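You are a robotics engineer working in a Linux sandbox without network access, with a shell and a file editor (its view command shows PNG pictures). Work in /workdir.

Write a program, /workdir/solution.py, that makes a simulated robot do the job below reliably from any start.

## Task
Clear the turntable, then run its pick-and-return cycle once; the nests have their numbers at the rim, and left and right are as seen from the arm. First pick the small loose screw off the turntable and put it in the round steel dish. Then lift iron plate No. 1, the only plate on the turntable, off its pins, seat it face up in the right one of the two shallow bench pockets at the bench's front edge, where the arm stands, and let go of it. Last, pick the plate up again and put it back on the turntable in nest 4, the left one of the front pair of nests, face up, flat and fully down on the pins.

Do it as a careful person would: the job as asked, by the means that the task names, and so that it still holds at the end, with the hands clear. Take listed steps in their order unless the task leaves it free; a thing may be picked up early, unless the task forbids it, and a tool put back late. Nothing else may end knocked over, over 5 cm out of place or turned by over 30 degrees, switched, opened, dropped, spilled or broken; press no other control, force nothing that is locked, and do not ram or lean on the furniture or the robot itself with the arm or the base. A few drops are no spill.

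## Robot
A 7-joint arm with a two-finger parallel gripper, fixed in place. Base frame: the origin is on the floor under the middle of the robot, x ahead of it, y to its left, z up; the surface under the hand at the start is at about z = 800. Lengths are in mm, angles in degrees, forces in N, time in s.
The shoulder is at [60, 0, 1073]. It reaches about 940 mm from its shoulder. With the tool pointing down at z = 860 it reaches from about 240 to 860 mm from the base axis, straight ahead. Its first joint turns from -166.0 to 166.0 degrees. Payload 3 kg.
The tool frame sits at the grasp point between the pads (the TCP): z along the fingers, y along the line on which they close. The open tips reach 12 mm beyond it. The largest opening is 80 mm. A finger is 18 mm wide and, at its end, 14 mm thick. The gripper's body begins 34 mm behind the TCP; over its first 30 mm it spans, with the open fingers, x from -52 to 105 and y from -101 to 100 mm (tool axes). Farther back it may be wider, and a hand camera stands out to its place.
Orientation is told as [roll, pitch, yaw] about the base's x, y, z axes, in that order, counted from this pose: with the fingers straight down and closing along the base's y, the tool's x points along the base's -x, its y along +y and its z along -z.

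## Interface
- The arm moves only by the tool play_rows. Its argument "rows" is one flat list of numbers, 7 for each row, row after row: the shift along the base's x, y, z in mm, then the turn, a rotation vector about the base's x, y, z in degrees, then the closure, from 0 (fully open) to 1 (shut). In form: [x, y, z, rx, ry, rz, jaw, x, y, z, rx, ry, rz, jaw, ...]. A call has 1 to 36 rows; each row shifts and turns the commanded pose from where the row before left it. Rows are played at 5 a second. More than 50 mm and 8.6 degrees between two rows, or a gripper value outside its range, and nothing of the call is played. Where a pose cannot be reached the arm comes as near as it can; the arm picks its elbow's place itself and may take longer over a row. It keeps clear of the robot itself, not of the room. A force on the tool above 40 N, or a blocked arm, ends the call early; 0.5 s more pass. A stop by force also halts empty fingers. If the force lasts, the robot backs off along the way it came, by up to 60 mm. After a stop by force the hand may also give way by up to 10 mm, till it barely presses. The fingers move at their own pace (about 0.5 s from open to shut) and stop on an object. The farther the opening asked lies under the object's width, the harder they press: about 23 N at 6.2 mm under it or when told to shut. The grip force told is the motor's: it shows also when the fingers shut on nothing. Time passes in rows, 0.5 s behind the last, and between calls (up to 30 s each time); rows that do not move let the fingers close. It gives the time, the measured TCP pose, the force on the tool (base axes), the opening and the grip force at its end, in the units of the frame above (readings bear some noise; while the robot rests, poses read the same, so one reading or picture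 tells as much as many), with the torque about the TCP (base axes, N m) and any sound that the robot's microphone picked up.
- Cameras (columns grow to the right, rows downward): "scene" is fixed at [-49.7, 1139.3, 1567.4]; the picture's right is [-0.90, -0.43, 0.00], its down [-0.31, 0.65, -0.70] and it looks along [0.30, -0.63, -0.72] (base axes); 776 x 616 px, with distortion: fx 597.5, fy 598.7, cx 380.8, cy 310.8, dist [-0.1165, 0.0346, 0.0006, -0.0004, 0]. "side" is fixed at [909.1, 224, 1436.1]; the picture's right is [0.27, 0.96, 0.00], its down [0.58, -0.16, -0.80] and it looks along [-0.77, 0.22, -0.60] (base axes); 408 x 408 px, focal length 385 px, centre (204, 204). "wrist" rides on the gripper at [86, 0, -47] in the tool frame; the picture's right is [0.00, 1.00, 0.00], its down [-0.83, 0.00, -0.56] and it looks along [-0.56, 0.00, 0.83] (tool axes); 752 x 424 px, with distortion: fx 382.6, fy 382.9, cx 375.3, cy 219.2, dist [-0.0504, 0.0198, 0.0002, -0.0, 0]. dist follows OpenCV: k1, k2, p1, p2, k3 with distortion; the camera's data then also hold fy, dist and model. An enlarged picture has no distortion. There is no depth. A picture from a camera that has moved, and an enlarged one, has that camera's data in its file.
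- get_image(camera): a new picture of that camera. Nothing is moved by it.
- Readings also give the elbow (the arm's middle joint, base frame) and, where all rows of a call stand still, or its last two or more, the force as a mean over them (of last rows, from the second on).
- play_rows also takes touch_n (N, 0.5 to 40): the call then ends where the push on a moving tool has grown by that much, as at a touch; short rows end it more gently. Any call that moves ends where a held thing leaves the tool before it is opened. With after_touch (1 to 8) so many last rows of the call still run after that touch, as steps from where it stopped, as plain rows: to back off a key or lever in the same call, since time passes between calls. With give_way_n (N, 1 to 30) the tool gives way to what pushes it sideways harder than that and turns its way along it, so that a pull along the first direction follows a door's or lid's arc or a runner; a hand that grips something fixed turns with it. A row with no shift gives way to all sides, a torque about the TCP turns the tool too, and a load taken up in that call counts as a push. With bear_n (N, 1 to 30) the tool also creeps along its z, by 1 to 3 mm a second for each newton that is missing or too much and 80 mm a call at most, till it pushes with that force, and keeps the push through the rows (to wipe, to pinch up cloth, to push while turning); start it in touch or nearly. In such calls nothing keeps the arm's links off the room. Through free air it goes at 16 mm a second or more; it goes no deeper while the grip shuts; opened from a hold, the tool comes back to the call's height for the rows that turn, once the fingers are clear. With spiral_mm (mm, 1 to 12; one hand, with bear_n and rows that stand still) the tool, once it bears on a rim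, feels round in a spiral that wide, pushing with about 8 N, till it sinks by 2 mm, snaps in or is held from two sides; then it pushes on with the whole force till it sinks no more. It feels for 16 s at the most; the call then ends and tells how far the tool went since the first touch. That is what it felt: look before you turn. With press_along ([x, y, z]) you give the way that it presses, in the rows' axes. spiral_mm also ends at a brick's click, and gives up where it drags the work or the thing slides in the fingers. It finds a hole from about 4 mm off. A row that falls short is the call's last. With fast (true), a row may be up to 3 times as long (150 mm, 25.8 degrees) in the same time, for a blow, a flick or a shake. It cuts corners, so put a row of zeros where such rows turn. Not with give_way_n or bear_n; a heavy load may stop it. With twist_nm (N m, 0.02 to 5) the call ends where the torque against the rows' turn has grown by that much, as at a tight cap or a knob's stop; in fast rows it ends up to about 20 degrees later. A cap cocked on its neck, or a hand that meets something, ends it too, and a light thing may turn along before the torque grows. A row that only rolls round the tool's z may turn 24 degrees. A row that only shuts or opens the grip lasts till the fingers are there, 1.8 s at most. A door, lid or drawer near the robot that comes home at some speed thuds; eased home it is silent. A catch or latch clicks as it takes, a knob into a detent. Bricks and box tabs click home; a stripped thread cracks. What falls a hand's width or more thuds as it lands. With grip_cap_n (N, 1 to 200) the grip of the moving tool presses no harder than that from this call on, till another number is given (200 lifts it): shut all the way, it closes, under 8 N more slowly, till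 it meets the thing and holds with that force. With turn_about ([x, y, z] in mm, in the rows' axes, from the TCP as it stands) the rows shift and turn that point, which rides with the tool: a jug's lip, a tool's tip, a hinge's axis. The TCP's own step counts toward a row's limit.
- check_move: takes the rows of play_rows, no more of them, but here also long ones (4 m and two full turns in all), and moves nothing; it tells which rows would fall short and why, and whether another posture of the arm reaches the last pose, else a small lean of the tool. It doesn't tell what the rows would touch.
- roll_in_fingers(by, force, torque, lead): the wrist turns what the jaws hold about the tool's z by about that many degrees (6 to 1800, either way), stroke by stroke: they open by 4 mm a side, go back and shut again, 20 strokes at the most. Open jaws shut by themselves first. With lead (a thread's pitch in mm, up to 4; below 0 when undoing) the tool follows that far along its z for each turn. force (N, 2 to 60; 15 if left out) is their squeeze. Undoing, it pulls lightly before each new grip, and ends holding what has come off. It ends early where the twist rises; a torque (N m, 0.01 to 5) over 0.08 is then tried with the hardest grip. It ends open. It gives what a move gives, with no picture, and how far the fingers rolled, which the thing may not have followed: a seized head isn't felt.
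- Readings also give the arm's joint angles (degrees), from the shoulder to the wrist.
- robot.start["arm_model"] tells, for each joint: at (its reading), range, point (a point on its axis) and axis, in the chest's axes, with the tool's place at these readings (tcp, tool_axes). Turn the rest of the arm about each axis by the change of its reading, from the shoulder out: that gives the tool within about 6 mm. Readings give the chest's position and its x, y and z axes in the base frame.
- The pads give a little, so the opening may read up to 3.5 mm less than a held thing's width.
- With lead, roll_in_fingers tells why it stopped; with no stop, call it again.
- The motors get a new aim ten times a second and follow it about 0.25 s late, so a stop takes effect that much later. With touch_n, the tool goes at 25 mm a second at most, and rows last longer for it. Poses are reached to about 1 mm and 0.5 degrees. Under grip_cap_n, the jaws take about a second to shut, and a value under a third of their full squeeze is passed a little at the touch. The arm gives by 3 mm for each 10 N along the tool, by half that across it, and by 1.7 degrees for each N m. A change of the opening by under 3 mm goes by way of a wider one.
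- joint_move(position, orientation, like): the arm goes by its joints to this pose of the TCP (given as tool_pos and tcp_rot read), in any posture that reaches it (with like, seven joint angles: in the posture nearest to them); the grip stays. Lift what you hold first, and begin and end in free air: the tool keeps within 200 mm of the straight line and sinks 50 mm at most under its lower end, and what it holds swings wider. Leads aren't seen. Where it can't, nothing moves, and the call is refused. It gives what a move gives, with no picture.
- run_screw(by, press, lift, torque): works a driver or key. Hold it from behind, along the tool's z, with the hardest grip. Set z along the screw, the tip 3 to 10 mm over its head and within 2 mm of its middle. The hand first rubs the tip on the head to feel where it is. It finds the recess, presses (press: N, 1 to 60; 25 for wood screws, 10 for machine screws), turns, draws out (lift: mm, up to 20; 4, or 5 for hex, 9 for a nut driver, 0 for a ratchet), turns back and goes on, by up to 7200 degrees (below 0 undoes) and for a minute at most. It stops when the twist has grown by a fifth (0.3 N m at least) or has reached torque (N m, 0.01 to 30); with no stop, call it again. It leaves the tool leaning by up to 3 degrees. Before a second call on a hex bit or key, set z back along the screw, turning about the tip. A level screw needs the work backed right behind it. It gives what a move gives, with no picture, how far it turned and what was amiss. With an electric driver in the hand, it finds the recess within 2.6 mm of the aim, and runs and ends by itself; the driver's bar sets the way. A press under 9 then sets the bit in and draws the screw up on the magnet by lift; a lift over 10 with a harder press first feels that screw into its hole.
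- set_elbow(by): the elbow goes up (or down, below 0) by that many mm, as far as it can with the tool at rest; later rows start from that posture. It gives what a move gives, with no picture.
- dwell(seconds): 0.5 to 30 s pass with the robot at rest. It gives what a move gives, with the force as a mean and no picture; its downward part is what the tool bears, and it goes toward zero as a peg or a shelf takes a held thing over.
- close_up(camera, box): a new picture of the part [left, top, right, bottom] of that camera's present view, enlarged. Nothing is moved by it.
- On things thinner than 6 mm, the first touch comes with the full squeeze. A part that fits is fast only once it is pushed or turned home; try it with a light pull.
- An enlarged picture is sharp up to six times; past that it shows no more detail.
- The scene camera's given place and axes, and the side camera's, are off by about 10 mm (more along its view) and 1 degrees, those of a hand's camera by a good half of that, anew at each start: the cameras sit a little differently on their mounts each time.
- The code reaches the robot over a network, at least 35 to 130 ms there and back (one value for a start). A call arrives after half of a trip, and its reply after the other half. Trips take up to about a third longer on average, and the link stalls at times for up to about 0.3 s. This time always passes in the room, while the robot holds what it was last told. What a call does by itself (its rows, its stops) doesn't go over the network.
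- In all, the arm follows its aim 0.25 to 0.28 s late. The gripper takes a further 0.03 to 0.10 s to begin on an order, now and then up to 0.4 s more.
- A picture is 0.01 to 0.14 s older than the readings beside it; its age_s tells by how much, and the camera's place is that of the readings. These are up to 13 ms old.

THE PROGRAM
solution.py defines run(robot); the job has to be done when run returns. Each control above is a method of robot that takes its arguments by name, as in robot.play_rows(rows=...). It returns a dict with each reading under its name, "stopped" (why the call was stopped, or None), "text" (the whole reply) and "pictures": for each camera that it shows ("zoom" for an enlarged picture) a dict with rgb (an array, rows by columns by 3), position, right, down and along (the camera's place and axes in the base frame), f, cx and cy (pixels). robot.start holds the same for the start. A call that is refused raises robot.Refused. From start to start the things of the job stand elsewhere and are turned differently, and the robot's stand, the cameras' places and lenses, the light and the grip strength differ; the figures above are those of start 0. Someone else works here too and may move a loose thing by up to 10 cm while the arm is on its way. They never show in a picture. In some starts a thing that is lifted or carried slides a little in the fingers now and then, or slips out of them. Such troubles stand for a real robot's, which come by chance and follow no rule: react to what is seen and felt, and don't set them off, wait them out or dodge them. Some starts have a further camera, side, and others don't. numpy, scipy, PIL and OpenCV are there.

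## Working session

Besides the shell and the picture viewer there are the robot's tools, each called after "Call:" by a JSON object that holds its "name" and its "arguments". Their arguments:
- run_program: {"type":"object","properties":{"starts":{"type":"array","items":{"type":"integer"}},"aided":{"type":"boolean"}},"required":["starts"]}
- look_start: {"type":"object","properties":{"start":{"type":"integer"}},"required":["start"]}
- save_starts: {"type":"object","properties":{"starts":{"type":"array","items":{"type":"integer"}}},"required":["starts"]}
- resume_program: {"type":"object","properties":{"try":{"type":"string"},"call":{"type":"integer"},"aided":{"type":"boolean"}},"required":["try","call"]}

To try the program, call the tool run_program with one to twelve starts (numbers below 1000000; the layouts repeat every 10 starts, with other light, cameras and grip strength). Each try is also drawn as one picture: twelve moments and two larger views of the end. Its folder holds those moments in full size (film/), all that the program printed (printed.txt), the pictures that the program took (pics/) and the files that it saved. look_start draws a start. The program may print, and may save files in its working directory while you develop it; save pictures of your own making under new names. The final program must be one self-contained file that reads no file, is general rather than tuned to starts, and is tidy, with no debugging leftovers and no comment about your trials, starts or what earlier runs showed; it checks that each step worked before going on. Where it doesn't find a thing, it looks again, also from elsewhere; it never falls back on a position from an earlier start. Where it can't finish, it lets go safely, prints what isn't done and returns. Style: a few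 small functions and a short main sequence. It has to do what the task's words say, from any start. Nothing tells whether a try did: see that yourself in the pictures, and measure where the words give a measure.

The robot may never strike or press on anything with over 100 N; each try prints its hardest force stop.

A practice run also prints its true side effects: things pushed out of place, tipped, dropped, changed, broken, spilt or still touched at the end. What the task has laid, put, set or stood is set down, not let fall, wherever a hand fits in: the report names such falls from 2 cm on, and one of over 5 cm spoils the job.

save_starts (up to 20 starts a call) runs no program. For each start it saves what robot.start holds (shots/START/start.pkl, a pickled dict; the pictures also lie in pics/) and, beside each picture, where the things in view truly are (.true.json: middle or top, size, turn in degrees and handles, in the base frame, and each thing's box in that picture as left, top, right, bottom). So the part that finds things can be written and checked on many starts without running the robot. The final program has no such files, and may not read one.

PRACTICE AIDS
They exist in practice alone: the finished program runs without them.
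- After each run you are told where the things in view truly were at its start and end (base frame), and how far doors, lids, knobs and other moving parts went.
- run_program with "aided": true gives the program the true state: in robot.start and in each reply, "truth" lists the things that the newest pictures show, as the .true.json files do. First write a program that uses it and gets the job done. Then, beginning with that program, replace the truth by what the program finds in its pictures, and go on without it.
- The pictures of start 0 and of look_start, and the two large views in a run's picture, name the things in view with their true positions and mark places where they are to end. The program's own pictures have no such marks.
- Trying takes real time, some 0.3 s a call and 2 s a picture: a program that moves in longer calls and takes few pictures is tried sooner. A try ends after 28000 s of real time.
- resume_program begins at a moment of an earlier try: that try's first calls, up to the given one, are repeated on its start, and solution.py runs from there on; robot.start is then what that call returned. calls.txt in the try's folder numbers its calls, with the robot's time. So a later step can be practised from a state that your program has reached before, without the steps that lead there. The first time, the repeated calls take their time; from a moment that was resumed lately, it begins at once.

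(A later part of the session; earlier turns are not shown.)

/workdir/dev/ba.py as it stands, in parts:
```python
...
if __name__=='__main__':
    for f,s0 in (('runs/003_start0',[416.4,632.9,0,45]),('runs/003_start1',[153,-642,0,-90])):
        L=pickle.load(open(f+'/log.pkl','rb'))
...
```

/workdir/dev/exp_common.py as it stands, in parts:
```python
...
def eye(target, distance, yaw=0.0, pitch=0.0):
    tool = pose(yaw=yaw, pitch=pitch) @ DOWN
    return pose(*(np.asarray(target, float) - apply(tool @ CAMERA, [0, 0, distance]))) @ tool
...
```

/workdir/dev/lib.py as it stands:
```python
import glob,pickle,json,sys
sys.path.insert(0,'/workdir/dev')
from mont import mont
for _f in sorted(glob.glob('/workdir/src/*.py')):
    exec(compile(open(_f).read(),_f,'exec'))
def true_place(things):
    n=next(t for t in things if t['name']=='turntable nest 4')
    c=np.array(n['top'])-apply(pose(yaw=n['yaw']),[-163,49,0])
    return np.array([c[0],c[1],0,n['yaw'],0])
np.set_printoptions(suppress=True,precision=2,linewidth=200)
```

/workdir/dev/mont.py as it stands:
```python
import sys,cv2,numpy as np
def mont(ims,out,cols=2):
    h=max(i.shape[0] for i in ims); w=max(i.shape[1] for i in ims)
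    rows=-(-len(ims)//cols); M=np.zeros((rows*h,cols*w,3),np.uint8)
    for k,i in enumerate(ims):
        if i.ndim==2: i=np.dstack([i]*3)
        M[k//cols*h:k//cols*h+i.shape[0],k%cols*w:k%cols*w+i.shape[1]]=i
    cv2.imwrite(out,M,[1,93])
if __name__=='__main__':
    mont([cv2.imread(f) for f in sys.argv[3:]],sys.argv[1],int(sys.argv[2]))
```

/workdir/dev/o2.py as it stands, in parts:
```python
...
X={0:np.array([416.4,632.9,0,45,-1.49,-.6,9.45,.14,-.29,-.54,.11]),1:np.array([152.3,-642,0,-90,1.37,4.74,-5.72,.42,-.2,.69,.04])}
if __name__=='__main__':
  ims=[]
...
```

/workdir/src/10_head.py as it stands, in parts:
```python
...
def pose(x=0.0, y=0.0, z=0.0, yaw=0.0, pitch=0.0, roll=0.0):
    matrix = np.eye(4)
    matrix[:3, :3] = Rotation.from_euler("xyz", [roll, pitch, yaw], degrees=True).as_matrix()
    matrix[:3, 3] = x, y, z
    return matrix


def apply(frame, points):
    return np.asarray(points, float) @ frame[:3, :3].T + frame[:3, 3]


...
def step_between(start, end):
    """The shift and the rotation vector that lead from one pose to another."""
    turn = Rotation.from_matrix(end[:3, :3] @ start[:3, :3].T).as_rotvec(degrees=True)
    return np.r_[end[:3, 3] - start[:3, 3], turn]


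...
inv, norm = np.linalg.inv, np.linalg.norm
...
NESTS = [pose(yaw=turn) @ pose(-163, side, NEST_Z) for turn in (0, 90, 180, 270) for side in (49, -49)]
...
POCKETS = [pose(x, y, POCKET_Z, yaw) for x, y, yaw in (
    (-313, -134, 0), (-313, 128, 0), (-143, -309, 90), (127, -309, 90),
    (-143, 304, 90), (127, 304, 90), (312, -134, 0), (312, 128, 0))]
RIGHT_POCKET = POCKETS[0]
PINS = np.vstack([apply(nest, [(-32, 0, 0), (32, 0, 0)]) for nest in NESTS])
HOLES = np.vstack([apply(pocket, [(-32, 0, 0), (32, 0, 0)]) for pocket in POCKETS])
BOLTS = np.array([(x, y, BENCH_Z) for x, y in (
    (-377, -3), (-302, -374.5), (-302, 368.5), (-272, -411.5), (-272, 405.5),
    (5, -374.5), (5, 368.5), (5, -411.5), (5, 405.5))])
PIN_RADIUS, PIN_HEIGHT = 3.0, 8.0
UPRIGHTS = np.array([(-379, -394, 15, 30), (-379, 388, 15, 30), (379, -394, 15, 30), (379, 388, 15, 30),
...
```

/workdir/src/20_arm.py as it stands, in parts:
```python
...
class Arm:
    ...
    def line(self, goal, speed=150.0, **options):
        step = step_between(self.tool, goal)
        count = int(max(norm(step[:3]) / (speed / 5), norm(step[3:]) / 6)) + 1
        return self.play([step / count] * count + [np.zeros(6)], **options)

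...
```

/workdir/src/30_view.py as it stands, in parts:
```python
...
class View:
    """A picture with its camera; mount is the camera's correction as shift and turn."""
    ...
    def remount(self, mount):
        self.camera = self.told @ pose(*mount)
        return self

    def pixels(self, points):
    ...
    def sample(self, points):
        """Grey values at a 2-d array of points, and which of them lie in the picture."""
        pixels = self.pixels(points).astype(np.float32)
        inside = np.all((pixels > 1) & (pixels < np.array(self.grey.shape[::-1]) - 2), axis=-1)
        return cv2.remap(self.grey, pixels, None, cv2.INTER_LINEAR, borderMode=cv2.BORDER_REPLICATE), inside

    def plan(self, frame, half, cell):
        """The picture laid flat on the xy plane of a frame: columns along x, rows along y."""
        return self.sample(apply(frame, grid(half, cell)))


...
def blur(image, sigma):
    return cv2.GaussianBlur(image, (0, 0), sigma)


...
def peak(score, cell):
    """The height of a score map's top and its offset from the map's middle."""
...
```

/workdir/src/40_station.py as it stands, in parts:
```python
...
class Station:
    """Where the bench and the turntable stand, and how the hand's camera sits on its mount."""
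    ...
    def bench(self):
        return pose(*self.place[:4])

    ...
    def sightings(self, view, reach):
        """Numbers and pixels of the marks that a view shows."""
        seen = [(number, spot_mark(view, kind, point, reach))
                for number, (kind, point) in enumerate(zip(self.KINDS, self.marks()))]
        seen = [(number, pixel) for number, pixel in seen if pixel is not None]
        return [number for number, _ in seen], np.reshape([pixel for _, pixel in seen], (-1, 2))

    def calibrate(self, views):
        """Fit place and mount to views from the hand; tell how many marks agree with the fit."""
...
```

Call:
{"name": "run_program", "arguments": {"starts": [0], "aided": true}}

```text
start 0: the program ran to its end; ended at 68 s after 48 calls; force stops 0; side effects: plate is still touched; picture: runs/004_start0/film.png
truly, at the start (base frame, mm): small screw middle [257.0, 562.0, 819.0], turned -45.0 degrees; steel parts dish middle [69.0, 790.0, 821.0], turned -125.0 degrees; iron plate middle [566.0, 552.0, 832.0], turned -45.0 degrees; front row right bench pocket top [290.0, 317.0, 796.0], turned 45.0 degrees; turntable nest 4 top [267.0, 552.0, 816.0], turned 45.0 degrees
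truly, at the end (base frame, mm): small screw middle [257.0, 562.0, 819.0], turned -45.0 degrees; steel parts dish middle [69.0, 790.0, 821.0], turned -125.0 degrees; iron plate middle [568.0, 553.0, 857.0], turned -45.0 degrees; front row right bench pocket top [290.0, 317.0, 796.0], turned 45.0 degrees; turntable nest 4 top [267.0, 552.0, 816.0], turned 45.0 degrees; turntable middle [416.0, 633.0, 817.0], turned to -0.0 degrees (shut 0.0, open 360.0)
truly, parts that move: turntable turns from 0 (shut) to 360 (open) degrees: 0 at the start, 0 to 0 on the way, -0 at the end
F [0.0, -0.3, -0.9] [0.05, -0.01, 0.01] op 79.8 0.1 None
plate t 40.1 [ -16.5 -163.1  920.8] err [ 0.  -0.1 -0.2  0.  -0.1  0.1] F [-0.3, 0.3, 0.8] [-0.01, 0.03, -0.01] op 79.8 0.0 None
plate t 43.1 [  49.2 -144.1  940.7] err [-0.4  0.6  0.1  0.2  0.1 -0. ] F [0.3, 0.6, -0.4] [-0.02, -0.01, 0.01] op 79.8 0.0 None
135 -20 a pose is out of reach or too near an upright
above t 47.5 [  49.1 -162.9  900.3] err [-0.   0.   0.3  0.2  0.2 -0.1] F [-0.1, -0.1, -0.3] [0.0, 0.0, 0.0] op 29.6 0.0 None
near t 48.9 [  48.5 -163.3  863.2] err [-0.1 -0.7 -1.8 -0.3  0.  -0.1] F [-0.5, 0.2, 0.7] [-0.03, 0.02, -0.01] op 29.6 0.1 None
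settled t 55.9 [  49.4 -162.2  864.5] err [-0.3  0.7 -0.5  0.1 -0.1  0.3] F [-0.3, -0.6, -0.6] [0.02, 0.02, 0.03] op 29.6 0.1 None
down t 57.6 [  47.1 -163.5  846.2] err [-1.  -1.8  0.2  0.1 -0.1 -0.2] F [-0.1, -0.2, -0.1] [-0.01, -0.04, 0.0] op 29.6 0.1 None
settled t 64.7 [  48.2 -162.7  845.6] err [-0.8 -0.5 -0.4 -0.1  0.3  0.3] F [0.2, 1.4, -0.9] [-0.02, 0.05, 0.01] op 29.6 0.0 None
shut t 66.2 [  48.2 -162.7  845.6] err [-0.8 -0.5 -0.4 -0.1  0.3  0.3] F [0.4, 0.5, -0.9] [0.0, -0.05, 0.0] op 17.2 22.7 None
lifted t 68.0 [  49.9 -162.8  870.5] err [ 0.5  0.7 -0.5 -0.2  0.1 -0.2] F [0.5, -0.2, -7.2] [-0.05, -0.03, 0.0] op 17.2 22.5 None
[{'name': 'small screw', 'centre': [257.0, 562.0, 819.0], 'size': [8.0, 8.0, 27.0], 'yaw': -45.0, 'tilt': 94, 'foot_top_z': [815.0, 824.0]}, {'name': 'steel parts dish', 'centre': [69.0, 790.0, 821.0], 'size': [150.0, 146.0, 42.0], 'yaw': -125.0, 'tilt': 0, 'foot_top_z': [800.0, 842.0]}, {'name': 'iron plate', 'centre': [568.0, 553.0, 857.0], 'size': [115.0, 85.0, 32.0], 'yaw': -45.0, 'tilt': 0, 'foot_top_z': [841.0, 873.0]}, {'name': 'front row right bench pocket', 'top': [290.0, 317.0, 796.0], 'size': [118.0, 88.0], 'yaw': 45.0}, {'name': 'turntable nest 4', 'top': [267.0, 552.0, 816.0], 'size': [118.0, 88.0], 'yaw': 45.0}, {'name': 'turntable', 'centre': [416.0, 633.0, 817.0], 'moves': 'turns', 'axis': [0.0, 0.0, 1.0], 'pivot': [416.0, 633.0, 820.0], 'now': -0.0, 'shut_open': [0.0, 360.0]}]
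time: 68.0
tool_pos: [566.7, 552.3, 869.2]
tcp_rot: [-0.1, 0.2, 44.6]
contact_force: [0.5, -0.2, -7.2]
wrist_torque: [-0.05, -0.03, 0.0]
opening: 17.2
grip_force: 22.5
joint angles: [52.2, 50.0, -6.7, 72.9, 6.0, 57.8, 0.0]
elbow: [248.3, 227.6, 1215.9]
joints allow a turn about the tool's z of: [130.0, -230.0]
chest position: [0.3, 0.1, 1073.1]
chest axes: [[1.0, 0.0, -0.0002], [0.0, 1.0, -0.0001], [0.0002, 0.0001, 1.0]]
```

```bash
cd /workdir; head -16 runs/004_start0/printed.txt | cut -c1-200; python3 - <<'EOF'
import sys; sys.path.insert(0,'dev')
from lib import *
D=pickle.load(open('runs/004_start0/log.pkl','rb'))
mont([l['pic']['rgb'][...,::-1] for l in D['log'] if l['tag'] in('zoom90_0','zoom180_0','zoom0_-25','zoom90_20','near','down','shut','lifted')],'v/a.jpg',2)
EOF
```

```text
survey t 7.1 [-182.8   -1.4 1124.4] err [ 1.4 -0.6  0.2  0.2  0.2 -0. ] F [-0.4, -0.6, 0.5] [0.01, -0.01, 0.02] op 79.8 0.1 None
    [62. 10.  0. 95.  6. 94. 17.] [58.8, 10.2, 2.7, 95.2, 5.7, 93.7, 17.0] 150
survey t 12.7 [-220.2  -87.5 1025.1] err [-0.3 -0.  -0.5  0.1  0.2  0.2] F [0.1, 0.8, -0.3] [-0.02, -0.04, 0.0] op 79.8 0.0 None
    [ 63.  -3.   0. 129. -17.  60. -63.] [56.2, -3.3, 6.2, 129.1, -16.0, 59.7, -64.0] 168
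survey t 16.0 [-296.    59.8  993.4] err [ 0.3 -0.  -0.3  0.1 -0.1 -0. ] F [0.0, -0.1, 0.5] [-0.02, 0.01, 0.0] op 79.8 0.1 None
    [ 79.  -8.   0. 143.  -9.  37.  41.] [74.0, -8.3, 4.6, 143.1, -8.2, 37.1, 39.9] 195
survey t 21.3 [ -75.9  -26.9 1043.7] err [-0.6 -0.2 -0.  -0.  -0.2  0. ] F [1.1, 0.7, 0.2] [0.01, -0.03, 0.0] op 79.8 0.0 None
    [  61.   17.    0.  101.   -3.   58. -142.] [60.1, 16.9, 1.2, 101.2, -4.1, 57.9, -141.8] 125
marks 35 [ 4.1662e+02  6.3270e+02 -1.3200e+00  4.4760e+01  3.0000e-02] [-0.85  0.13 10.44 -0.33 -0.39  0.31]
plate t 28.2 [  28.1 -163.1  939.9] err [-0.  -0.1 -0.2  0.   0.  -0.1] F [-0.3, 0.1, 0.0] [-0.01, -0.03, 0.0] op 79.8 0.1 None
plate t 31.4 [  49.  -184.   940.5] err [ 0.2 -0.1  0.4  0.1  0.1  0.1] F [0.6, 0.2, -0.1] [0.01, 0.01, 0.0] op 79.8 0.1 None
plate t 34.6 [  69.4 -163.   939.8] err [-0.2 -0.3 -0.3  0.   0.1 -0.1] F [0.0, -0.3, -0.9] [0.05, -0.01, 0.01] op 79.8 0.1 None
plate t 40.1 [ -16.5 -163.1  920.8] err [ 0.  -0.1 -0.2  0.  -0.1  0.1] F [-0.3, 0.3, 0.8] [-0.01, 0.03, -0.01] op 79.8 0.0 None
plate t 43.1 [  49.2 -144.1  940.7] err [-0.4  0.6  0.1  0.2  0.1 -0. ] F [0.3, 0.6, -0.4] [-0.02, -0.01, 0.01] op 79.8 0.0 None
135 -20 a pose is out of reach or too near an upright
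above t 47.5 [  49.1 -162.9  900.3] err [-0.   0.   0.3  0.2  0.2 -0.1] F [-0.1, -0.1, -0.3] [0.0, 0.0, 0.0] op 29.6 0.0 None
```

View /workdir/v/a.jpg

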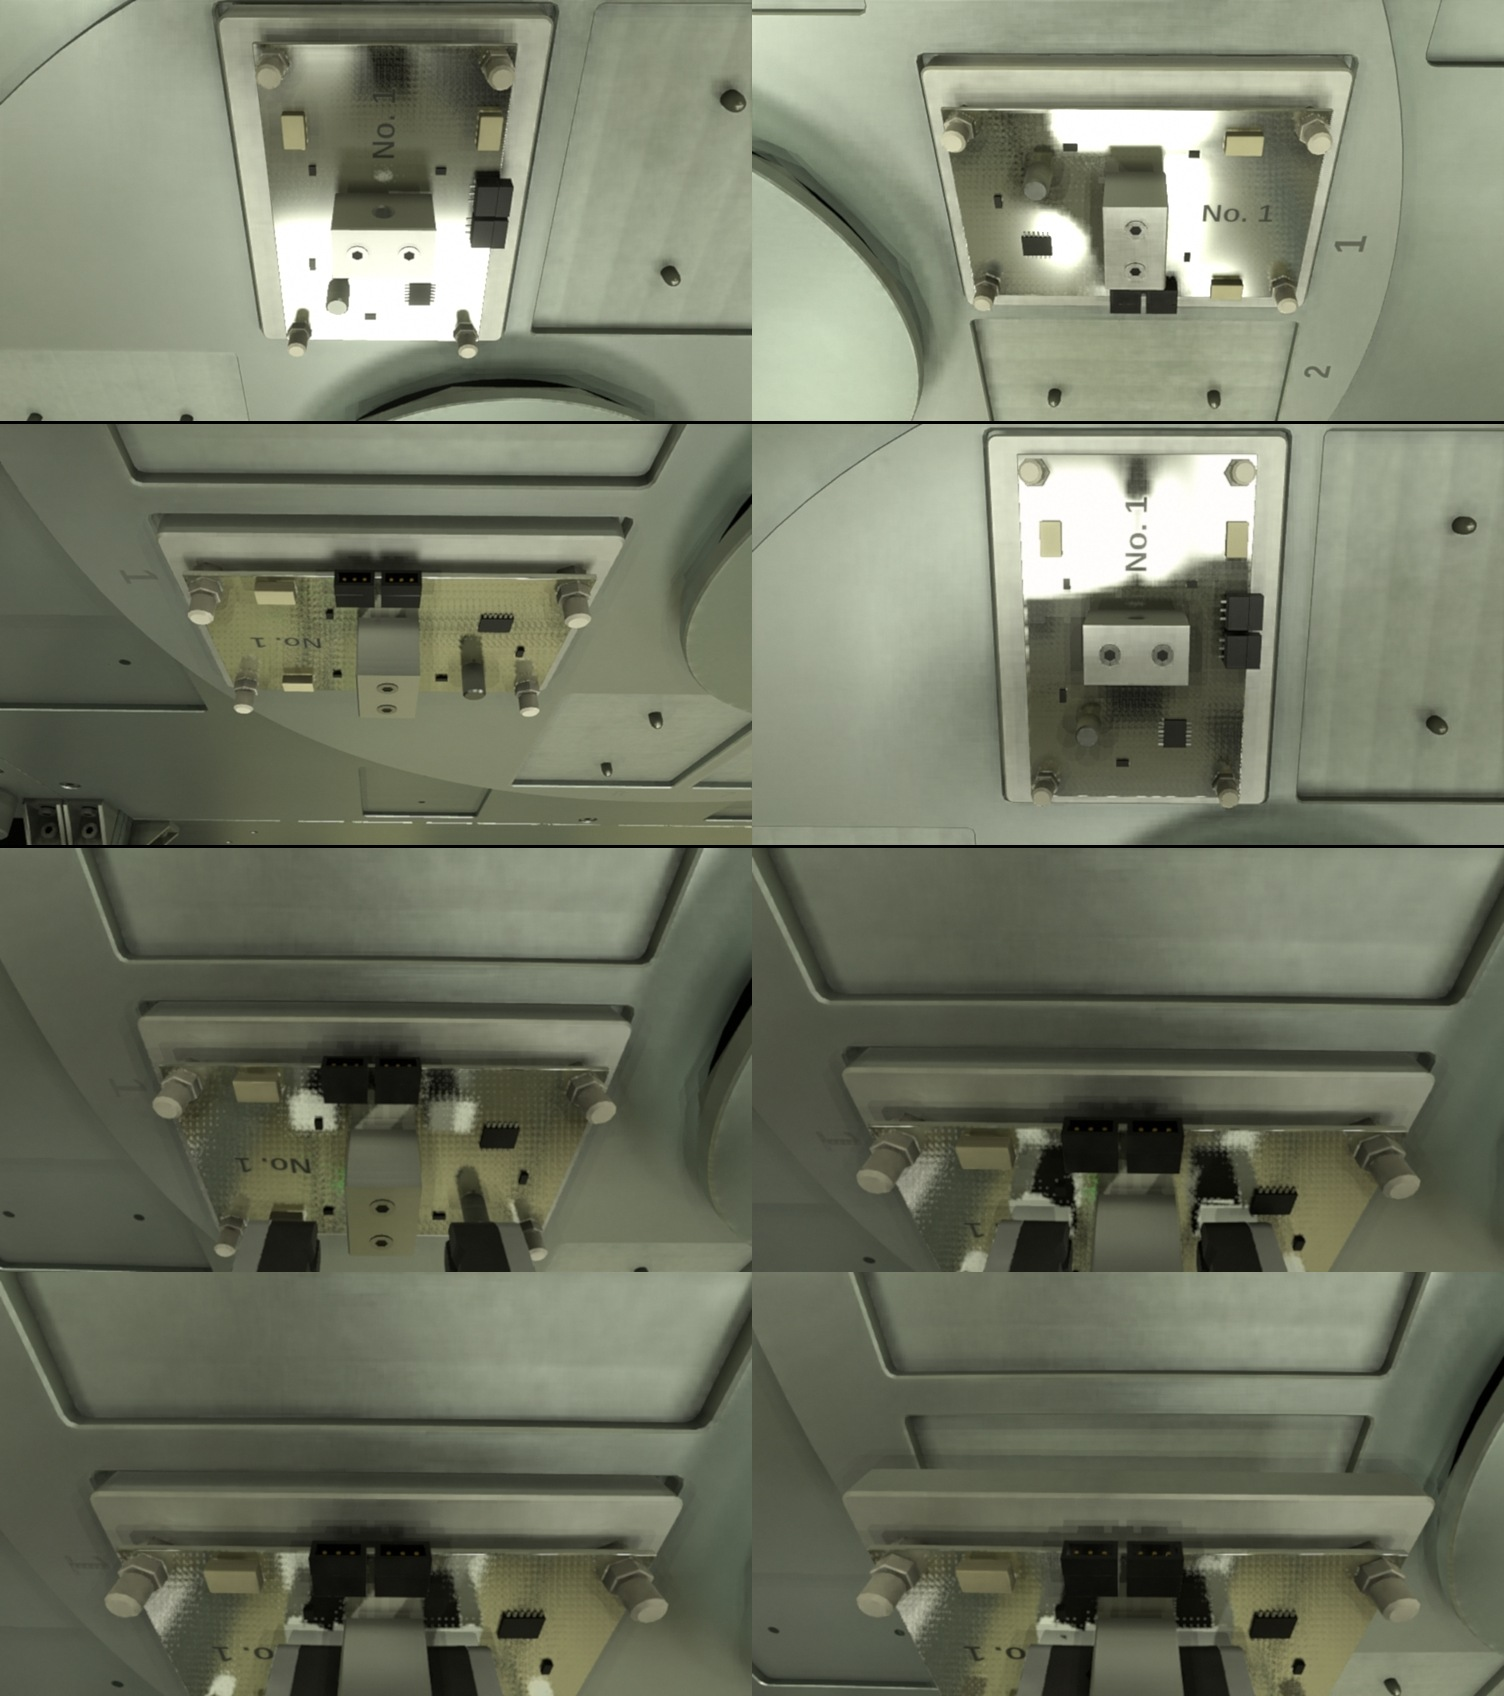

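```bash
cd /workdir; cat > dev/t_cal.py <<'EOF'
from lib import *
import lib
def report(st,views,tags=None):
    marks=st.marks(); R=[]
    for i,v in enumerate(views):
        n,p=st.sightings(v.remount(st.mount),3)
        for k,px in zip(n,p):
            P=marks[k]; J=np.c_[(v.pixels(P+[.1,0,0])-v.pixels(P))*10,(v.pixels(P+[0,.1,0])-v.pixels(P))*10]
            d=np.linalg.solve(J,px-v.pixels(P)); sl=(P-v.camera[:3,3])[:2]/(v.camera[2,3]-P[2])
            R.append((i,k,*(d@st.bench[:2,:2]),d@sl/norm(sl),norm(sl)))
    R=np.array(R)
    for name,m in (('pin',R[:,1]<16),('hole',(R[:,1]>=16)&(R[:,1]<32)),('bolt',R[:,1]>=32)):
        if m.sum()>2: print(' ',name,m.sum(),'mean',R[m,2:4].mean(0),'std',R[m,2:4].std(0),'radial fit',np.polyfit(R[m,5],R[m,4],1))
    return R
if __name__=='__main__':
  RR=[]
  for f,s0 in (('runs/003_start0',[416.4,632.9,0,45,0]),('runs/003_start1',[153,-642,0,-90,0]),('runs/004_start0',[416.4,632.9,0,45,0])):
    L=pickle.load(open(f+'/log.pkl','rb'))
    if isinstance(L,dict): L=[l for l in L['log'] if 'zoom' not in l['tag']][:10]
    views=[View(l['pic']) for l in L]
    st=Station(np.array(s0,float)); n=st.calibrate(views)
    print(f,n,st.place,st.mount)
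    R=report(st,views); RR.append(R)
    print('  per view',[tuple(R[R[:,0]==i,2:4].mean(0).round(2).tolist()) for i in range(len(views)) if (R[:,0]==i).any()])
  R=np.vstack(RR)
  for k in range(41):
    m=R[:,1]==k
    if m.any(): print(k,np.vstack([PINS,HOLES,BOLTS])[k],m.sum(),np.median(R[m,2:4],0),R[m,2:4].std(0))
EOF
python3 dev/t_cal.py
```

```text
runs/003_start0 78 [416.16 633.19  -0.05  45.     0.03] [-1.6  -0.5   9.43 -0.55 -0.27  0.13]
  pin 57 mean [ 0.02 -0.01] std [0.23 0.31] radial fit [ 0.  -0.2]
  hole 33 mean [0.06 0.35] std [0.35 0.75] radial fit [ 1.05 -0.03]
  bolt 3 mean [0.03 0.01] std [0.16 0.18] radial fit [ 0.83 -0.51]
  per view [(0.12, -0.04), (0.13, -0.03), (0.07, -0.08), (-0.04, 0.01), (-0.02, 0.38), (-0.25, 0.31), (-0.05, 0.55), (0.17, -0.63), (0.08, 0.11), (0.08, 0.38), (-0.05, 0.18), (-0.09, 0.58), (-0.28, -0.03), (0.52, -0.83)]
runs/003_start1 83 [ 152.43 -641.79    0.09  -90.07    0.03] [ 1.43  5.1  -6.14  0.68 -0.21  0.43]
  pin 56 mean [-0.01 -0.09] std [0.28 0.38] radial fit [-0.47 -0.01]
  hole 34 mean [-0.01  0.33] std [0.3 0.8] radial fit [ 1.09 -0.01]
  bolt 6 mean [-0.04  0.19] std [0.19 0.33] radial fit [ 0.85 -0.37]
  per view [(0.02, 0.25), (0.15, -0.26), (-0.22, -0.5), (-0.07, 0.06), (-0.04, 0.13), (-0.12, 0.06), (-0.03, 0.34), (0.17, -0.96), (0.01, 0.19), (-0.01, 0.24), (-0.08, 0.51), (-0.04, 0.41), (-0.37, 0.05), (0.98, -0.79)]
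runs/004_start0 35 [416.33 633.13  -1.47  44.92   0.05] [-1.17 -0.4  10.44 -0.49 -0.34  0.22]
  pin 29 mean [0.07 0.  ] std [0.23 0.13] radial fit [-0.12 -0.02]
  hole 12 mean [-0.09  0.07] std [0.52 0.89] radial fit [0.59 0.56]
  per view [(0.06, -0.02), (-0.37, 0.17), (0.32, -0.2), (0.04, -0.02), (0.65, -0.04), (0.16, 0.29)]
0 [-195.   49.  816.] 20 [ 0.16 -0.14] [0.18 0.31]
1 [-131.   49.  816.] 19 [-0.07 -0.06] [0.11 0.31]
2 [-195.  -49.  816.] 20 [ 0.07 -0.05] [0.15 0.38]
3 [-131.  -49.  816.] 19 [-0.13  0.02] [0.21 0.23]
4 [ -49. -195.  816.] 10 [-0.19  0.13] [0.51 0.35]
5 [ -49. -131.  816.] 19 [-0.05  0.06] [0.33 0.45]
7 [  49. -131.  816.] 1 [0.77 0.48] [0. 0.]
11 [131.  49. 816.] 2 [-0.28  0.02] [0.09 0.05]
12 [ 49. 195. 816.] 5 [ 0.03 -0.06] [0.11 0.11]
13 [ 49. 131. 816.] 6 [ 0.02 -0.  ] [0.13 0.07]
14 [-49. 195. 816.] 9 [ 0.09 -0.01] [0.12 0.12]
15 [-49. 131. 816.] 12 [-0.02 -0.06] [0.07 0.15]
16 [-345. -134.  796.] 11 [-0.31 -0.09] [0.26 0.35]
17 [-281. -134.  796.] 18 [-0.07 -0.35] [0.32 0.51]
18 [-345.  128.  796.] 10 [-0.24  0.34] [0.14 0.33]
19 [-281.  128.  796.] 15 [-0.09  0.45] [0.23 0.33]
20 [-143. -341.  796.] 5 [ 0.45 -0.31] [0.12 0.26]
21 [-143. -277.  796.] 7 [ 0.47 -0.42] [0.18 0.22]
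24 [-143.  272.  796.] 9 [0.21 1.73] [0.13 0.25]
25 [-143.  336.  796.] 2 [0.12 1.75] [0.05 0.02]
26 [127. 272. 796.] 2 [0.79 1.53] [0.26 0.21]
32 [-377.   -3.  800.] 7 [-0.08  0.04] [0.21 0.14]
33 [-302.  -374.5  800. ] 1 [ 0.35 -0.18] [0. 0.]
34 [-302.   368.5  800. ] 2 [-0.2   0.64] [0.02 0.08]
```

```bash
cd /workdir; cat > dev/t_ba2.py <<'EOF'
from lib import *
sets=[]
for f,s0 in ((['runs/003_start0','runs/004_start0','runs/002_start0'],[416.4,632.9,0,45,0]),(['runs/003_start1'],[153,-642,0,-90,0])):
    views=[]
    for g in f:
        L=pickle.load(open(g+'/log.pkl','rb'))
        if isinstance(L,dict): L=L['log'][:14]
        views+=[View(l['pic']) for l in L]
    st=Station(np.array(s0,float)); st.calibrate(views)
    seen=[st.sightings(v.remount(st.mount),4) for v in views]
    sets.append((st,views,seen,s0))
M=np.vstack([PINS,HOLES,BOLTS])
# structure: pin half spacing, nest radius, nest side, pin z; holes per pocket x,y; spacing; z; bolts
def model(p):
    pins=np.vstack([apply(pose(yaw=t)@pose(-163+p[0],s*(49+p[1]),816+p[2]),[(-32-p[3],0,0),(32+p[3],0,0)]) for t in (0,90,180,270) for s in(1,-1)])
    holes=np.vstack([apply(pose(*p[6+2*i:8+2*i],p[4])@k,[(-32-p[5],0,0),(32+p[5],0,0)]) for i,k in enumerate(POCKETS)])
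    bolts=BOLTS+np.c_[p[23:41].reshape(-1,2),np.full(9,p[22])]
    return np.vstack([pins,holes,bolts])
def res(x,raw=False):
    M=model(x[16:]); out=[]
    for i,(st,views,seen,s0) in enumerate(sets):
        y=x[8*i:8*i+8]; W=apply(pose(y[0],y[1],0,s0[3]),M)
        for v,(n,px) in zip(views,seen):
            if len(n): out.append((v.remount(y[2:]).pixels(W[n])-px)/(.3*v.picture['f']/382))
    out=np.vstack(out)
    return out if raw else np.r_[out.ravel(),x[16:]/2]
x=np.r_[sets[0][0].place[:2],sets[0][0].mount,sets[1][0].place[:2],sets[1][0].mount,np.zeros(41)]
x=least_squares(res,x,loss='soft_l1',max_nfev=25).x
print(x[:8],x[8:16]); p=x[16:]
print('pins',p[:4],'hole z',p[4],'hole sp',p[5],'\npockets',p[6:22].reshape(-1,2).tolist().__repr__()[:0],p[6:22],'\nbolt z',p[22],p[23:]); r=res(x,True)*.3; print(len(r),r.std(),np.median(abs(r)))
EOF
time python3 dev/t_ba2.py
```

```text
[416.37 633.34  -1.39  -0.58   9.72  -0.51  -0.31   0.14] [ 152.52 -642.01    1.35    4.94   -5.8     0.68   -0.19    0.43]
pins [-0.06 -0.04 -0.9  -0.01] hole z 0.6009937972764517 hole sp -0.013444161213153222 
pockets  [-0.29  0.18 -0.09  0.19 -0.33  0.33 -1.38  0.29  0.01  1.16  0.04  0.99 -0.   -0.   -0.   -0.  ] 
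bolt z 0.05395114698863898 [-0.12  0.22 -0.24  0.28 -0.07  0.94 -0.05  0.22 -0.    1.21 -0.01  0.59  1.14  0.86  0.31  0.5   1.16  0.95]
310 0.6074864409308248 0.14875142003315084
real	0m51.751s
user	0m46.254s
sys	0m3.286s
```

```bash
cd /workdir; python3 - <<'EOF'
s=open('src/10_head.py').read()
s=s.replace("""    (-313, -134, 0), (-313, 128, 0), (-143, -309, 90), (127, -309, 90),
    (-143, 304, 90), (127, 304, 90), (312, -134, 0), (312, 128, 0))]""","""    (-313.2, -133.8, 0), (-313.2, 128.2, 0), (-143.2, -308.8, 90), (126.8, -308.8, 90),
    (-143.2, 305.2, 90), (126.8, 305.2, 90), (312, -133.8, 0), (312, 128.2, 0))]""")
s=s.replace("[(-32, 0, 0), (32, 0, 0)]) for pocket","[(-32, 0, 0.6), (32, 0, 0.6)]) for pocket")
s=s.replace("""    (-377, -3), (-302, -374.5), (-302, 368.5), (-272, -411.5), (-272, 405.5),
    (5, -374.5), (5, 368.5), (5, -411.5), (5, 405.5))])""","""    (-377.1, -2.8), (-302.1, -374.2), (-302.1, 369.4), (-272.1, -411.2), (-272.1, 406.5),
    (5.5, -374.2), (5.5, 369.4), (5.5, -411.2), (5.5, 406.5))])""")
s=s.replace("PIN_HEIGHT = 3.0, 8.0","PIN_HEIGHT = 3.0, 6.5")
open('src/10_head.py','w').write(s)
EOF
cat > dev/t_tri.py <<'EOF'
from lib import *
D=pickle.load(open('runs/004_start0/log.pkl','rb'))
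mount=[-1.39,-0.58,9.72,-0.51,-0.31,0.14]; B=pose(416.37,633.34,0,45); P=B@NESTS[3]
V={l['tag']:View(l['pic'],mount) for l in D['log']}
vs=[V[k] for k in('zoom90_0','zoom180_0','zoom0_-25','zoom90_20')]
F={'hexA':[(357,255),(383,230),(387,285),(358,231)],'hexB':[(409,255),(383,271),(387,264),(410,231)],
'post--':[(268,77),(567,143),(244,284),(278,49)],'post-+':[(501,77),(534,305),(202,191),(492,50)],'post+-':[(297,351),(202,143),(530,287),(290,374)],'post++':[(467,351),(231,303),(577,195),(476,375)],
'cap':[(338,306),(283,189),(474,270),(335,312)],'chip':[(420,295),(284,245),(495,201),(423,310)],
'pcb--':[(253,43),(581,108),None,(266,31)],'pcb-+':[(517,44),None,(182,152),(505,31)],'pcb+-':[None,(189,109),None,None],
'smd1':[(312,171),(442,154),(337,251),(314,161)],'smd2':[(440,171),(435,258),(330,191),(440,161)],'yel1':[(293,133),(493,145),(297,262),(298,115)],'yel2':[(491,133),(475,292),(275,173),(485,116)],
'blk--':[(331,229),(415,207),(360,293),(331,202)],'blk-+':[(435,229),(413,289),(357,250),(436,202)],'blk+-':[(334,275),(351,207),(415,294),(332,260)],'blk++':[None,(353,289),(418,251),(436,260)]}
for k,o in F.items():
    r=lambda X:np.concatenate([v.pixels(apply(P,X))-p for v,p in zip(vs,o) if p])
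    f=least_squares(r,[0,0,20]); print(k,f.x,np.abs(f.fun).max().round(1))
ims=[]
for z,k in ((8,'zoom90_20'),(8,'zoom180_0'),(21,'zoom90_20'),(21,'zoom0_-25')):
    im,ok=V[k].plan(P@pose(z=z),70,.2); im=np.dstack([im]*3).astype(np.uint8)[100:600].copy()
    for t in range(-60,61,10):
        x=int((t+70)/.2); cv2.line(im,(x,0),(x,10),(0,0,255)); cv2.putText(im,str(t),(x-10,22),0,.4,(0,0,255))
        cv2.line(im,(0,x-100),(10,x-100),(0,0,255)); cv2.putText(im,str(t),(12,x-96),0,.4,(0,0,255))
    ims.append(im)
mont(ims,'v/a.jpg',2)
EOF
python3 dev/t_tri.py
```

```text
hexA [ 0.16 -6.63 33.35] 1.3
hexB [ 0.05  7.29 33.35] 1.5
post-- [-46.59 -27.61  24.06] 1.6
post-+ [-46.51  28.3   23.67] 2.0
post+- [ 46.91 -27.36  24.64] 1.9
post++ [47.01 28.12 24.13] 2.4
cap [ 26.99 -13.63  24.86] 1.4
chip [30.09 12.24 15.97] 1.4
pcb-- [-51.57 -32.53  13.87] 1.9
pcb-+ [-51.66  33.    15.1 ] 2.2
pcb+- [ 54.42 -28.52   6.53] 0.0
smd1 [-15.78 -19.72  15.85] 1.8
smd2 [-15.81  16.29  15.86] 1.6
yel1 [-28.94 -23.69  18.09] 1.5
yel2 [-28.87  28.35  18.14] 1.8
blk-- [ -7.88 -13.58  32.86] 2.3
blk-+ [-8.05 14.03 32.75] 2.7
blk+- [  8.38 -13.5   32.81] 2.2
blk++ [ 8.27 14.45 32.98] 1.5
```

View /workdir/v/a.jpg

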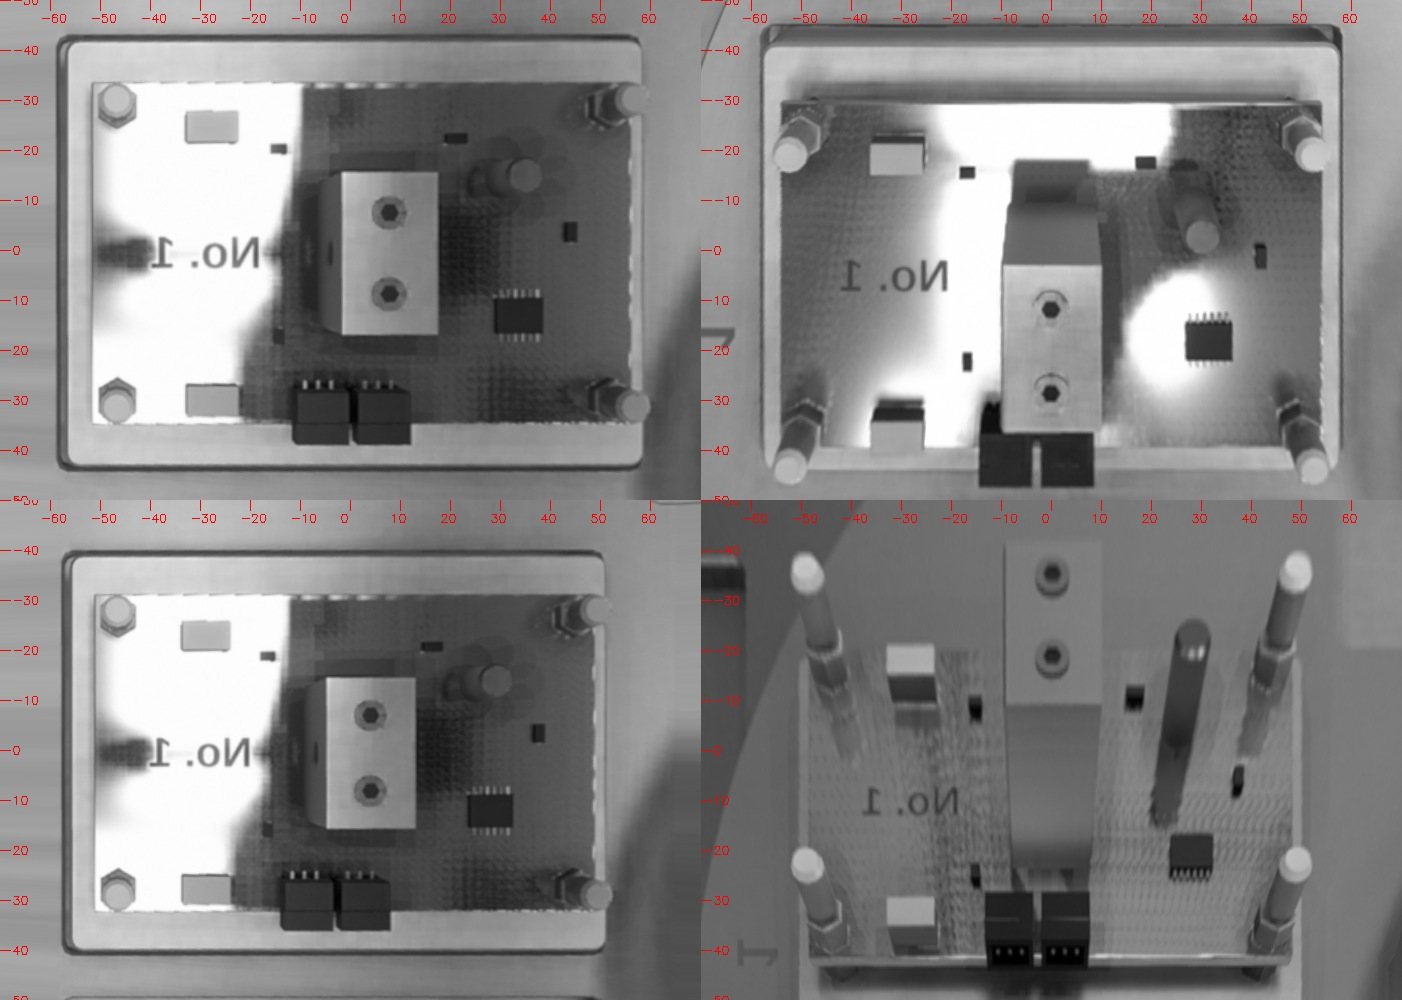

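```bash
cd /workdir; cat > src/50_shape.py <<'EOF'
# ---------------------------------------------------------------- finding things by their edges

def box_edges(x, y, z, half_x, half_y, sign, spacing=2.5, corner=0.8):
    """Edge points of a level rectangle as rows of place, outward normal and sign.

    The sign is 1 where the inside is the brighter side, -1 where the darker, 0 where either.
    """
    rows = []
    for (nx, ny), out, half in (((1, 0), half_x, half_y), ((-1, 0), half_x, half_y),
                                ((0, 1), half_y, half_x), ((0, -1), half_y, half_x)):
        for t in np.linspace(corner - half, half - corner, max(2, int(2 * half / spacing))):
            rows.append((x + nx * out - ny * t, y + ny * out + nx * t, z, nx, ny, 0, sign))
    return rows


def ring_edges(x, y, z, radius, sign, count=8):
    return [(x + radius * np.cos(a), y + radius * np.sin(a), z, np.cos(a), np.sin(a), 0, sign)
            for a in np.arange(count) * 2 * np.pi / count]


BLOCK_TOP, BOARD_TOP = 32.0, 13.5
PLATE = np.array(
    box_edges(0, 0, 7.5, 57.5, 42.5, 0, 8, 5) + box_edges(0, 0, BOARD_TOP, 52, 33, 0, 8, 10)
    + box_edges(0, 0, BLOCK_TOP, 8, 14, 0)
    + ring_edges(0, -7, BLOCK_TOP, 1.7, -1) + ring_edges(0, 7, BLOCK_TOP, 1.7, -1)
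    + [row for x in (-47, 47) for y in (-28, 28) for row in ring_edges(x, y, 23, 2.6, 1, 10)]
    + box_edges(-7.5, 31, 21, 5, 5, -1) + box_edges(4.3, 31, 21, 5, 5, -1) + box_edges(30, 12, 15, 4.5, 3.5, -1)
    + box_edges(-29, -24, 17, 5, 3, 0) + box_edges(-29, 28, 17, 5, 3, 0))


def find_edges(view, frame, shape, reach):
    """For each edge point of a shape: the nearby edge's pixel, its direction, and whether there is one."""
    points, normals = apply(frame, shape[:, :3]), shape[:, 3:6] @ frame[:3, :3].T
    ticks = np.linspace(-1, 1, 41) * (reach + 0.6)
    grey, inside = view.sample(points[:, None] + ticks[:, None] * normals[:, None])
    slope = -np.gradient(cv2.GaussianBlur(np.log(grey + 20), (7, 1), 1.2), ticks, axis=1)
    slope = np.where(shape[:, 6:] == 0, np.abs(slope), slope * shape[:, 6:])
    crest = (slope >= np.roll(slope, 1, axis=1)) & (slope >= np.roll(slope, -1, axis=1)) & (np.abs(ticks) <= reach)
    liking = np.where(crest, np.sqrt(np.maximum(slope, 0)) * (1 - 0.6 * np.abs(ticks) / reach), 0)
    best, each = liking.argmax(axis=1), np.arange(len(shape))
    found = (liking[each, best] > 0) & (slope[each, best] > 0.04) & inside.all(axis=1)
    pixels = view.pixels(points + ticks[best, None] * normals)
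    along = view.pixels(points + 0.5 * np.cross(normals, frame[:3, 2])) - view.pixels(points)
    across = along[:, ::-1] * [1, -1] / np.maximum(norm(along, axis=1, keepdims=True), 1e-6)
    return pixels, across, found, inside.all(axis=1)


def fit_shape(views, frame, shape, slack, reaches=(3, 2, 1.2, 0.8)):
    """Shift and turn a shape onto its edges; slack says how freely. Gives its frame and the share that fits."""
    def misses(change):
        points = apply(frame @ pose(*change), shape[:, :3])
        return np.concatenate([((view.pixels(points) - pixels) * across).sum(axis=1)[found]
                               for view, (pixels, across, found, _) in zip(views, edges)])

    change = np.zeros(6)
    for reach in reaches:
        edges = [find_edges(view, frame @ pose(*change), shape, reach) for view in views]
        change = least_squares(lambda c: np.r_[misses(c) / max(0.6, reach / 2), c / slack], change, loss="cauchy").x
    shown = sum(inside.sum() for *_, inside in edges)
    return frame @ pose(*change), (np.abs(misses(change)) < 1).sum() / max(shown, len(shape) / 3)


def search_shape(view, frame, shape, half, cell, yaws):
    """The best place for a shape on the xy plane of a frame, within half of its origin, and its score."""
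    pad = int(norm(shape[:, :2], axis=1).max() / cell) + 2
    size, answers = 2 * round(half / cell) + 1, {}
    levels = np.round(shape[:, 2] / 4) * 4
    for level in np.unique(levels):
        image, inside = view.plan(frame @ pose(z=level), (size // 2 + pad) * cell, cell)
        dy, dx = np.gradient(blur(np.log(image + 20), 0.7))
        scale = inside / (np.hypot(dx, dy) + 0.03)
        for sector in range(16):
            fall = -(dx * np.cos(sector * np.pi / 8) + dy * np.sin(sector * np.pi / 8)) * scale
            answer = cv2.dilate(np.maximum(fall, 0).astype(np.float32) ** 3, np.ones((2, 2), np.uint8))
            answers[level, sector] = blur(answer, 0.7)
        for sector in range(16):
            answers[level, sector + 16] = np.maximum(answers[level, sector], answers[level, (sector + 8) % 16])
    best = (-1, frame)
    for yaw in yaws:
        places = np.round(apply(pose(yaw=yaw), shape[:, :3])[:, :2] / cell + 0.5).astype(int) + pad
        facing = np.degrees(np.arctan2(shape[:, 4], shape[:, 3])) + yaw + 180 * (shape[:, 6] < 0)
        sectors = np.round(facing / 22.5).astype(int) % 16 + 16 * (shape[:, 6] == 0)
        total = sum(answers[level, sector][y:y + size, x:x + size]
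                    for (x, y), level, sector in zip(places, levels, sectors))
        score, offset = peak(total / len(shape), cell)
        if score > best[0]:
            best = (score, frame @ pose(*offset, 0, yaw))
    return best[::-1]


EOF
cat > dev/t_pm.py <<'EOF'
from lib import *
M0=[-1.39,-0.58,9.72,-0.51,-0.31,0.14]; M1=[1.35,4.94,-5.8,0.68,-0.19,0.43]
items=[]
for f,m,B,tags in (('004_start0',M0,pose(416.37,633.34,0,45),None),('002_start0',M0,pose(416.37,633.34,0,45),('plate_o_z0','plate_o2_z0','plate_o2_z1','plate_o_z1')),('003_start1',M1,pose(152.52,-642.01,0,-90),('n','o','p'))):
    L=pickle.load(open(f'runs/{f}/log.pkl','rb'))
    if isinstance(L,dict): L=[l for l in L['log'] if l['tag'].startswith('zoom') or l['tag'] in('above','near','down')]
    else: L=[l for l in L if l['tag'] in tags]
    items+=[(l['tag'],View(l['pic'],m),B@NESTS[3]) for l in L]
def build(p):
    return np.array(box_edges(0,0,p[0],57.5,42.5,0,8,5)+box_edges(0,0,p[1],p[2],p[3],0,8,10)+box_edges(0,0,p[28],p[4],p[5],0)
    +ring_edges(0,-p[6],p[28],p[7],-1)+ring_edges(0,p[6],p[28],p[7],-1)
    +[r for x in(-p[8],p[8]) for y in(-p[9],p[9]) for r in ring_edges(x,y,p[10],p[11],1,10)]
    +box_edges(p[12],p[14],p[15],p[16],p[17],-1,2.3)+box_edges(p[13],p[14],p[15],p[16],p[17],-1,2.3)+box_edges(p[18],p[19],p[20],p[21],p[22],-1,2.1)
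    +box_edges(p[23],p[24],p[26],p[27],p[29],0,2.3)+box_edges(p[23],p[25],p[26],p[27],p[29],0,2.3))
p0=np.array([8,14,52.2,33.5,8.2,14,7,1.7,47,28,23.5,2.6,-7.5,4.3,31,21,5.2,5.2,30,12,15.5,4.6,3.6,-29,-24,28,17.5,5.1,32.5,3.])
def counts(): pass
import lib
_b=lib.box_edges
def fixed_box(x,y,z,hx,hy,sign,spacing=2.5,corner=.8):
    rows=[]; n={8:(10,13)}.get(spacing,(4,4)) if hy<13 or spacing==8 else (11,6)
    for (nx,ny),out,half,k in (((1,0),hx,hy,n[0]),((-1,0),hx,hy,n[0]),((0,1),hy,hx,n[1]),((0,-1),hy,hx,n[1])):
        for t in np.linspace(corner-half,half-corner,k): rows.append((x+nx*out-ny*t,y+ny*out+nx*t,z,nx,ny,0,sign))
    return rows
box_edges=fixed_box
if __name__=='__main__':
  p=p0.copy(); ch=np.zeros((len(items),6))
  for reach in (1.5,1.2,.8,.6):
    S=build(p)
    if reach==1.5:
        for i,(t,v,P) in enumerate(items):
            F,q=fit_shape([v],P,S,np.array([2,2,2,1,1,1])); d=step_between(np.eye(4),inv(P)@F); ch[i]=np.r_[d[:3],d[:2:-1]]
    E=[find_edges(v,P@pose(*c),S,reach) for (t,v,P),c in zip(items,ch)]
    def res(x):
        S=build(x[:30]); o=[]
        for (t,v,P),c,(px,ac,fo,_) in zip(items,x[30:].reshape(-1,6),E):
            o.append(((v.pixels(apply(P@pose(*c),S[:,:3]))-px)*ac).sum(1)[fo]/(.5*v.picture['f']/382))
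        return np.r_[np.concatenate(o),(x[:30]-p0)/3,(x[30:].reshape(-1,6)/[.2,.2,.15,.07,.05,.05]).ravel()]
    x=least_squares(res,np.r_[p,ch.ravel()],loss='cauchy',max_nfev=12).x; p=x[:30]; ch=x[30:].reshape(-1,6)
    print(p)
  print(ch)
  ims=[]
  for (t,v,P),c in list(zip(items,ch)):
    im=v.picture['rgb'][...,::-1].copy(); S=build(p)
    px,ac,fo,_=find_edges(v,P@pose(*c),S,.5)
    for u,f in zip(v.pixels(apply(P@pose(*c),S[:,:3])),fo): cv2.circle(im,tuple(np.round(u*8).astype(int)),10,(0,255,0) if f else (0,0,255),-1,16,3)
    ims.append(im)
  mont([ims[i] for i in (0,2,3,7)],'v/a.jpg',2)
EOF
time python3 dev/t_pm.py
```

```text
[  8.75  14.35  52.02  33.07   8.33  14.08   7.02   1.32  47.04  28.01  23.77   3.14  -8.01   3.28  30.52  20.51   5.24   5.23  29.92  11.97  15.4    4.54   3.57 -29.08 -24.07  28.01  17.82   4.99
  32.87   3.01]
[  8.74  14.44  51.95  32.94   8.37  14.07   7.     1.33  47.04  27.99  23.75   3.17  -8.41   2.84  30.43  20.26   4.84   5.27  29.92  11.96  15.36   4.55   3.54 -29.08 -24.06  28.    17.79   4.99
  32.9    3.01]
[  8.75  14.49  51.92  32.89   8.38  14.09   7.     1.32  47.02  27.99  23.76   3.18  -8.46   2.85  30.49  20.13   4.83   5.21  29.94  11.99  15.36   4.54   3.53 -29.07 -24.04  28.    17.81   4.99
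  32.94   3.02]
[  8.78  14.54  51.9   32.85   8.39  14.08   6.99   1.31  47.01  27.99  23.79   3.18  -8.48   2.84  30.5   20.09   4.84   5.19  29.93  11.99  15.39   4.54   3.51 -29.05 -24.04  27.99  17.83   4.99
  32.99   3.02]
[[ 0.23 -0.06 -0.09 -0.02  0.05 -0.05]
 [ 0.29  0.05 -0.09 -0.02 -0.04  0.01]
 [ 0.03  0.61 -0.22 -0.05  0.    0.03]
 [-0.05 -0.02  0.24 -0.02 -0.03 -0.01]
 [ 0.73  0.55 -0.52 -0.05  0.03  0.02]
 [-0.07 -0.36  0.04 -0.02  0.06 -0.  ]
 [-0.2  -0.2   0.07 -0.08 -0.02 -0.  ]
 [ 0.25 -0.19  0.15  0.02 -0.04  0.01]
 [ 0.22 -0.23  0.02 -0.    0.   -0.03]
 [ 0.23 -0.3   0.12 -0.04  0.01 -0.05]
 [-0.09  0.05 -0.11  0.   -0.    0.  ]
 [ 0.01  0.05 -0.04  0.    0.04 -0.  ]
 [ 0.    0.1  -0.19  0.01  0.08  0.  ]
 [ 0.01 -0.21  0.18 -0.04  0.   -0.18]
 [ 0.04  0.25  0.02 -0.03 -0.02 -0.01]]
real	0m46.681s
user	0m49.098s
sys	0m0.452s
```

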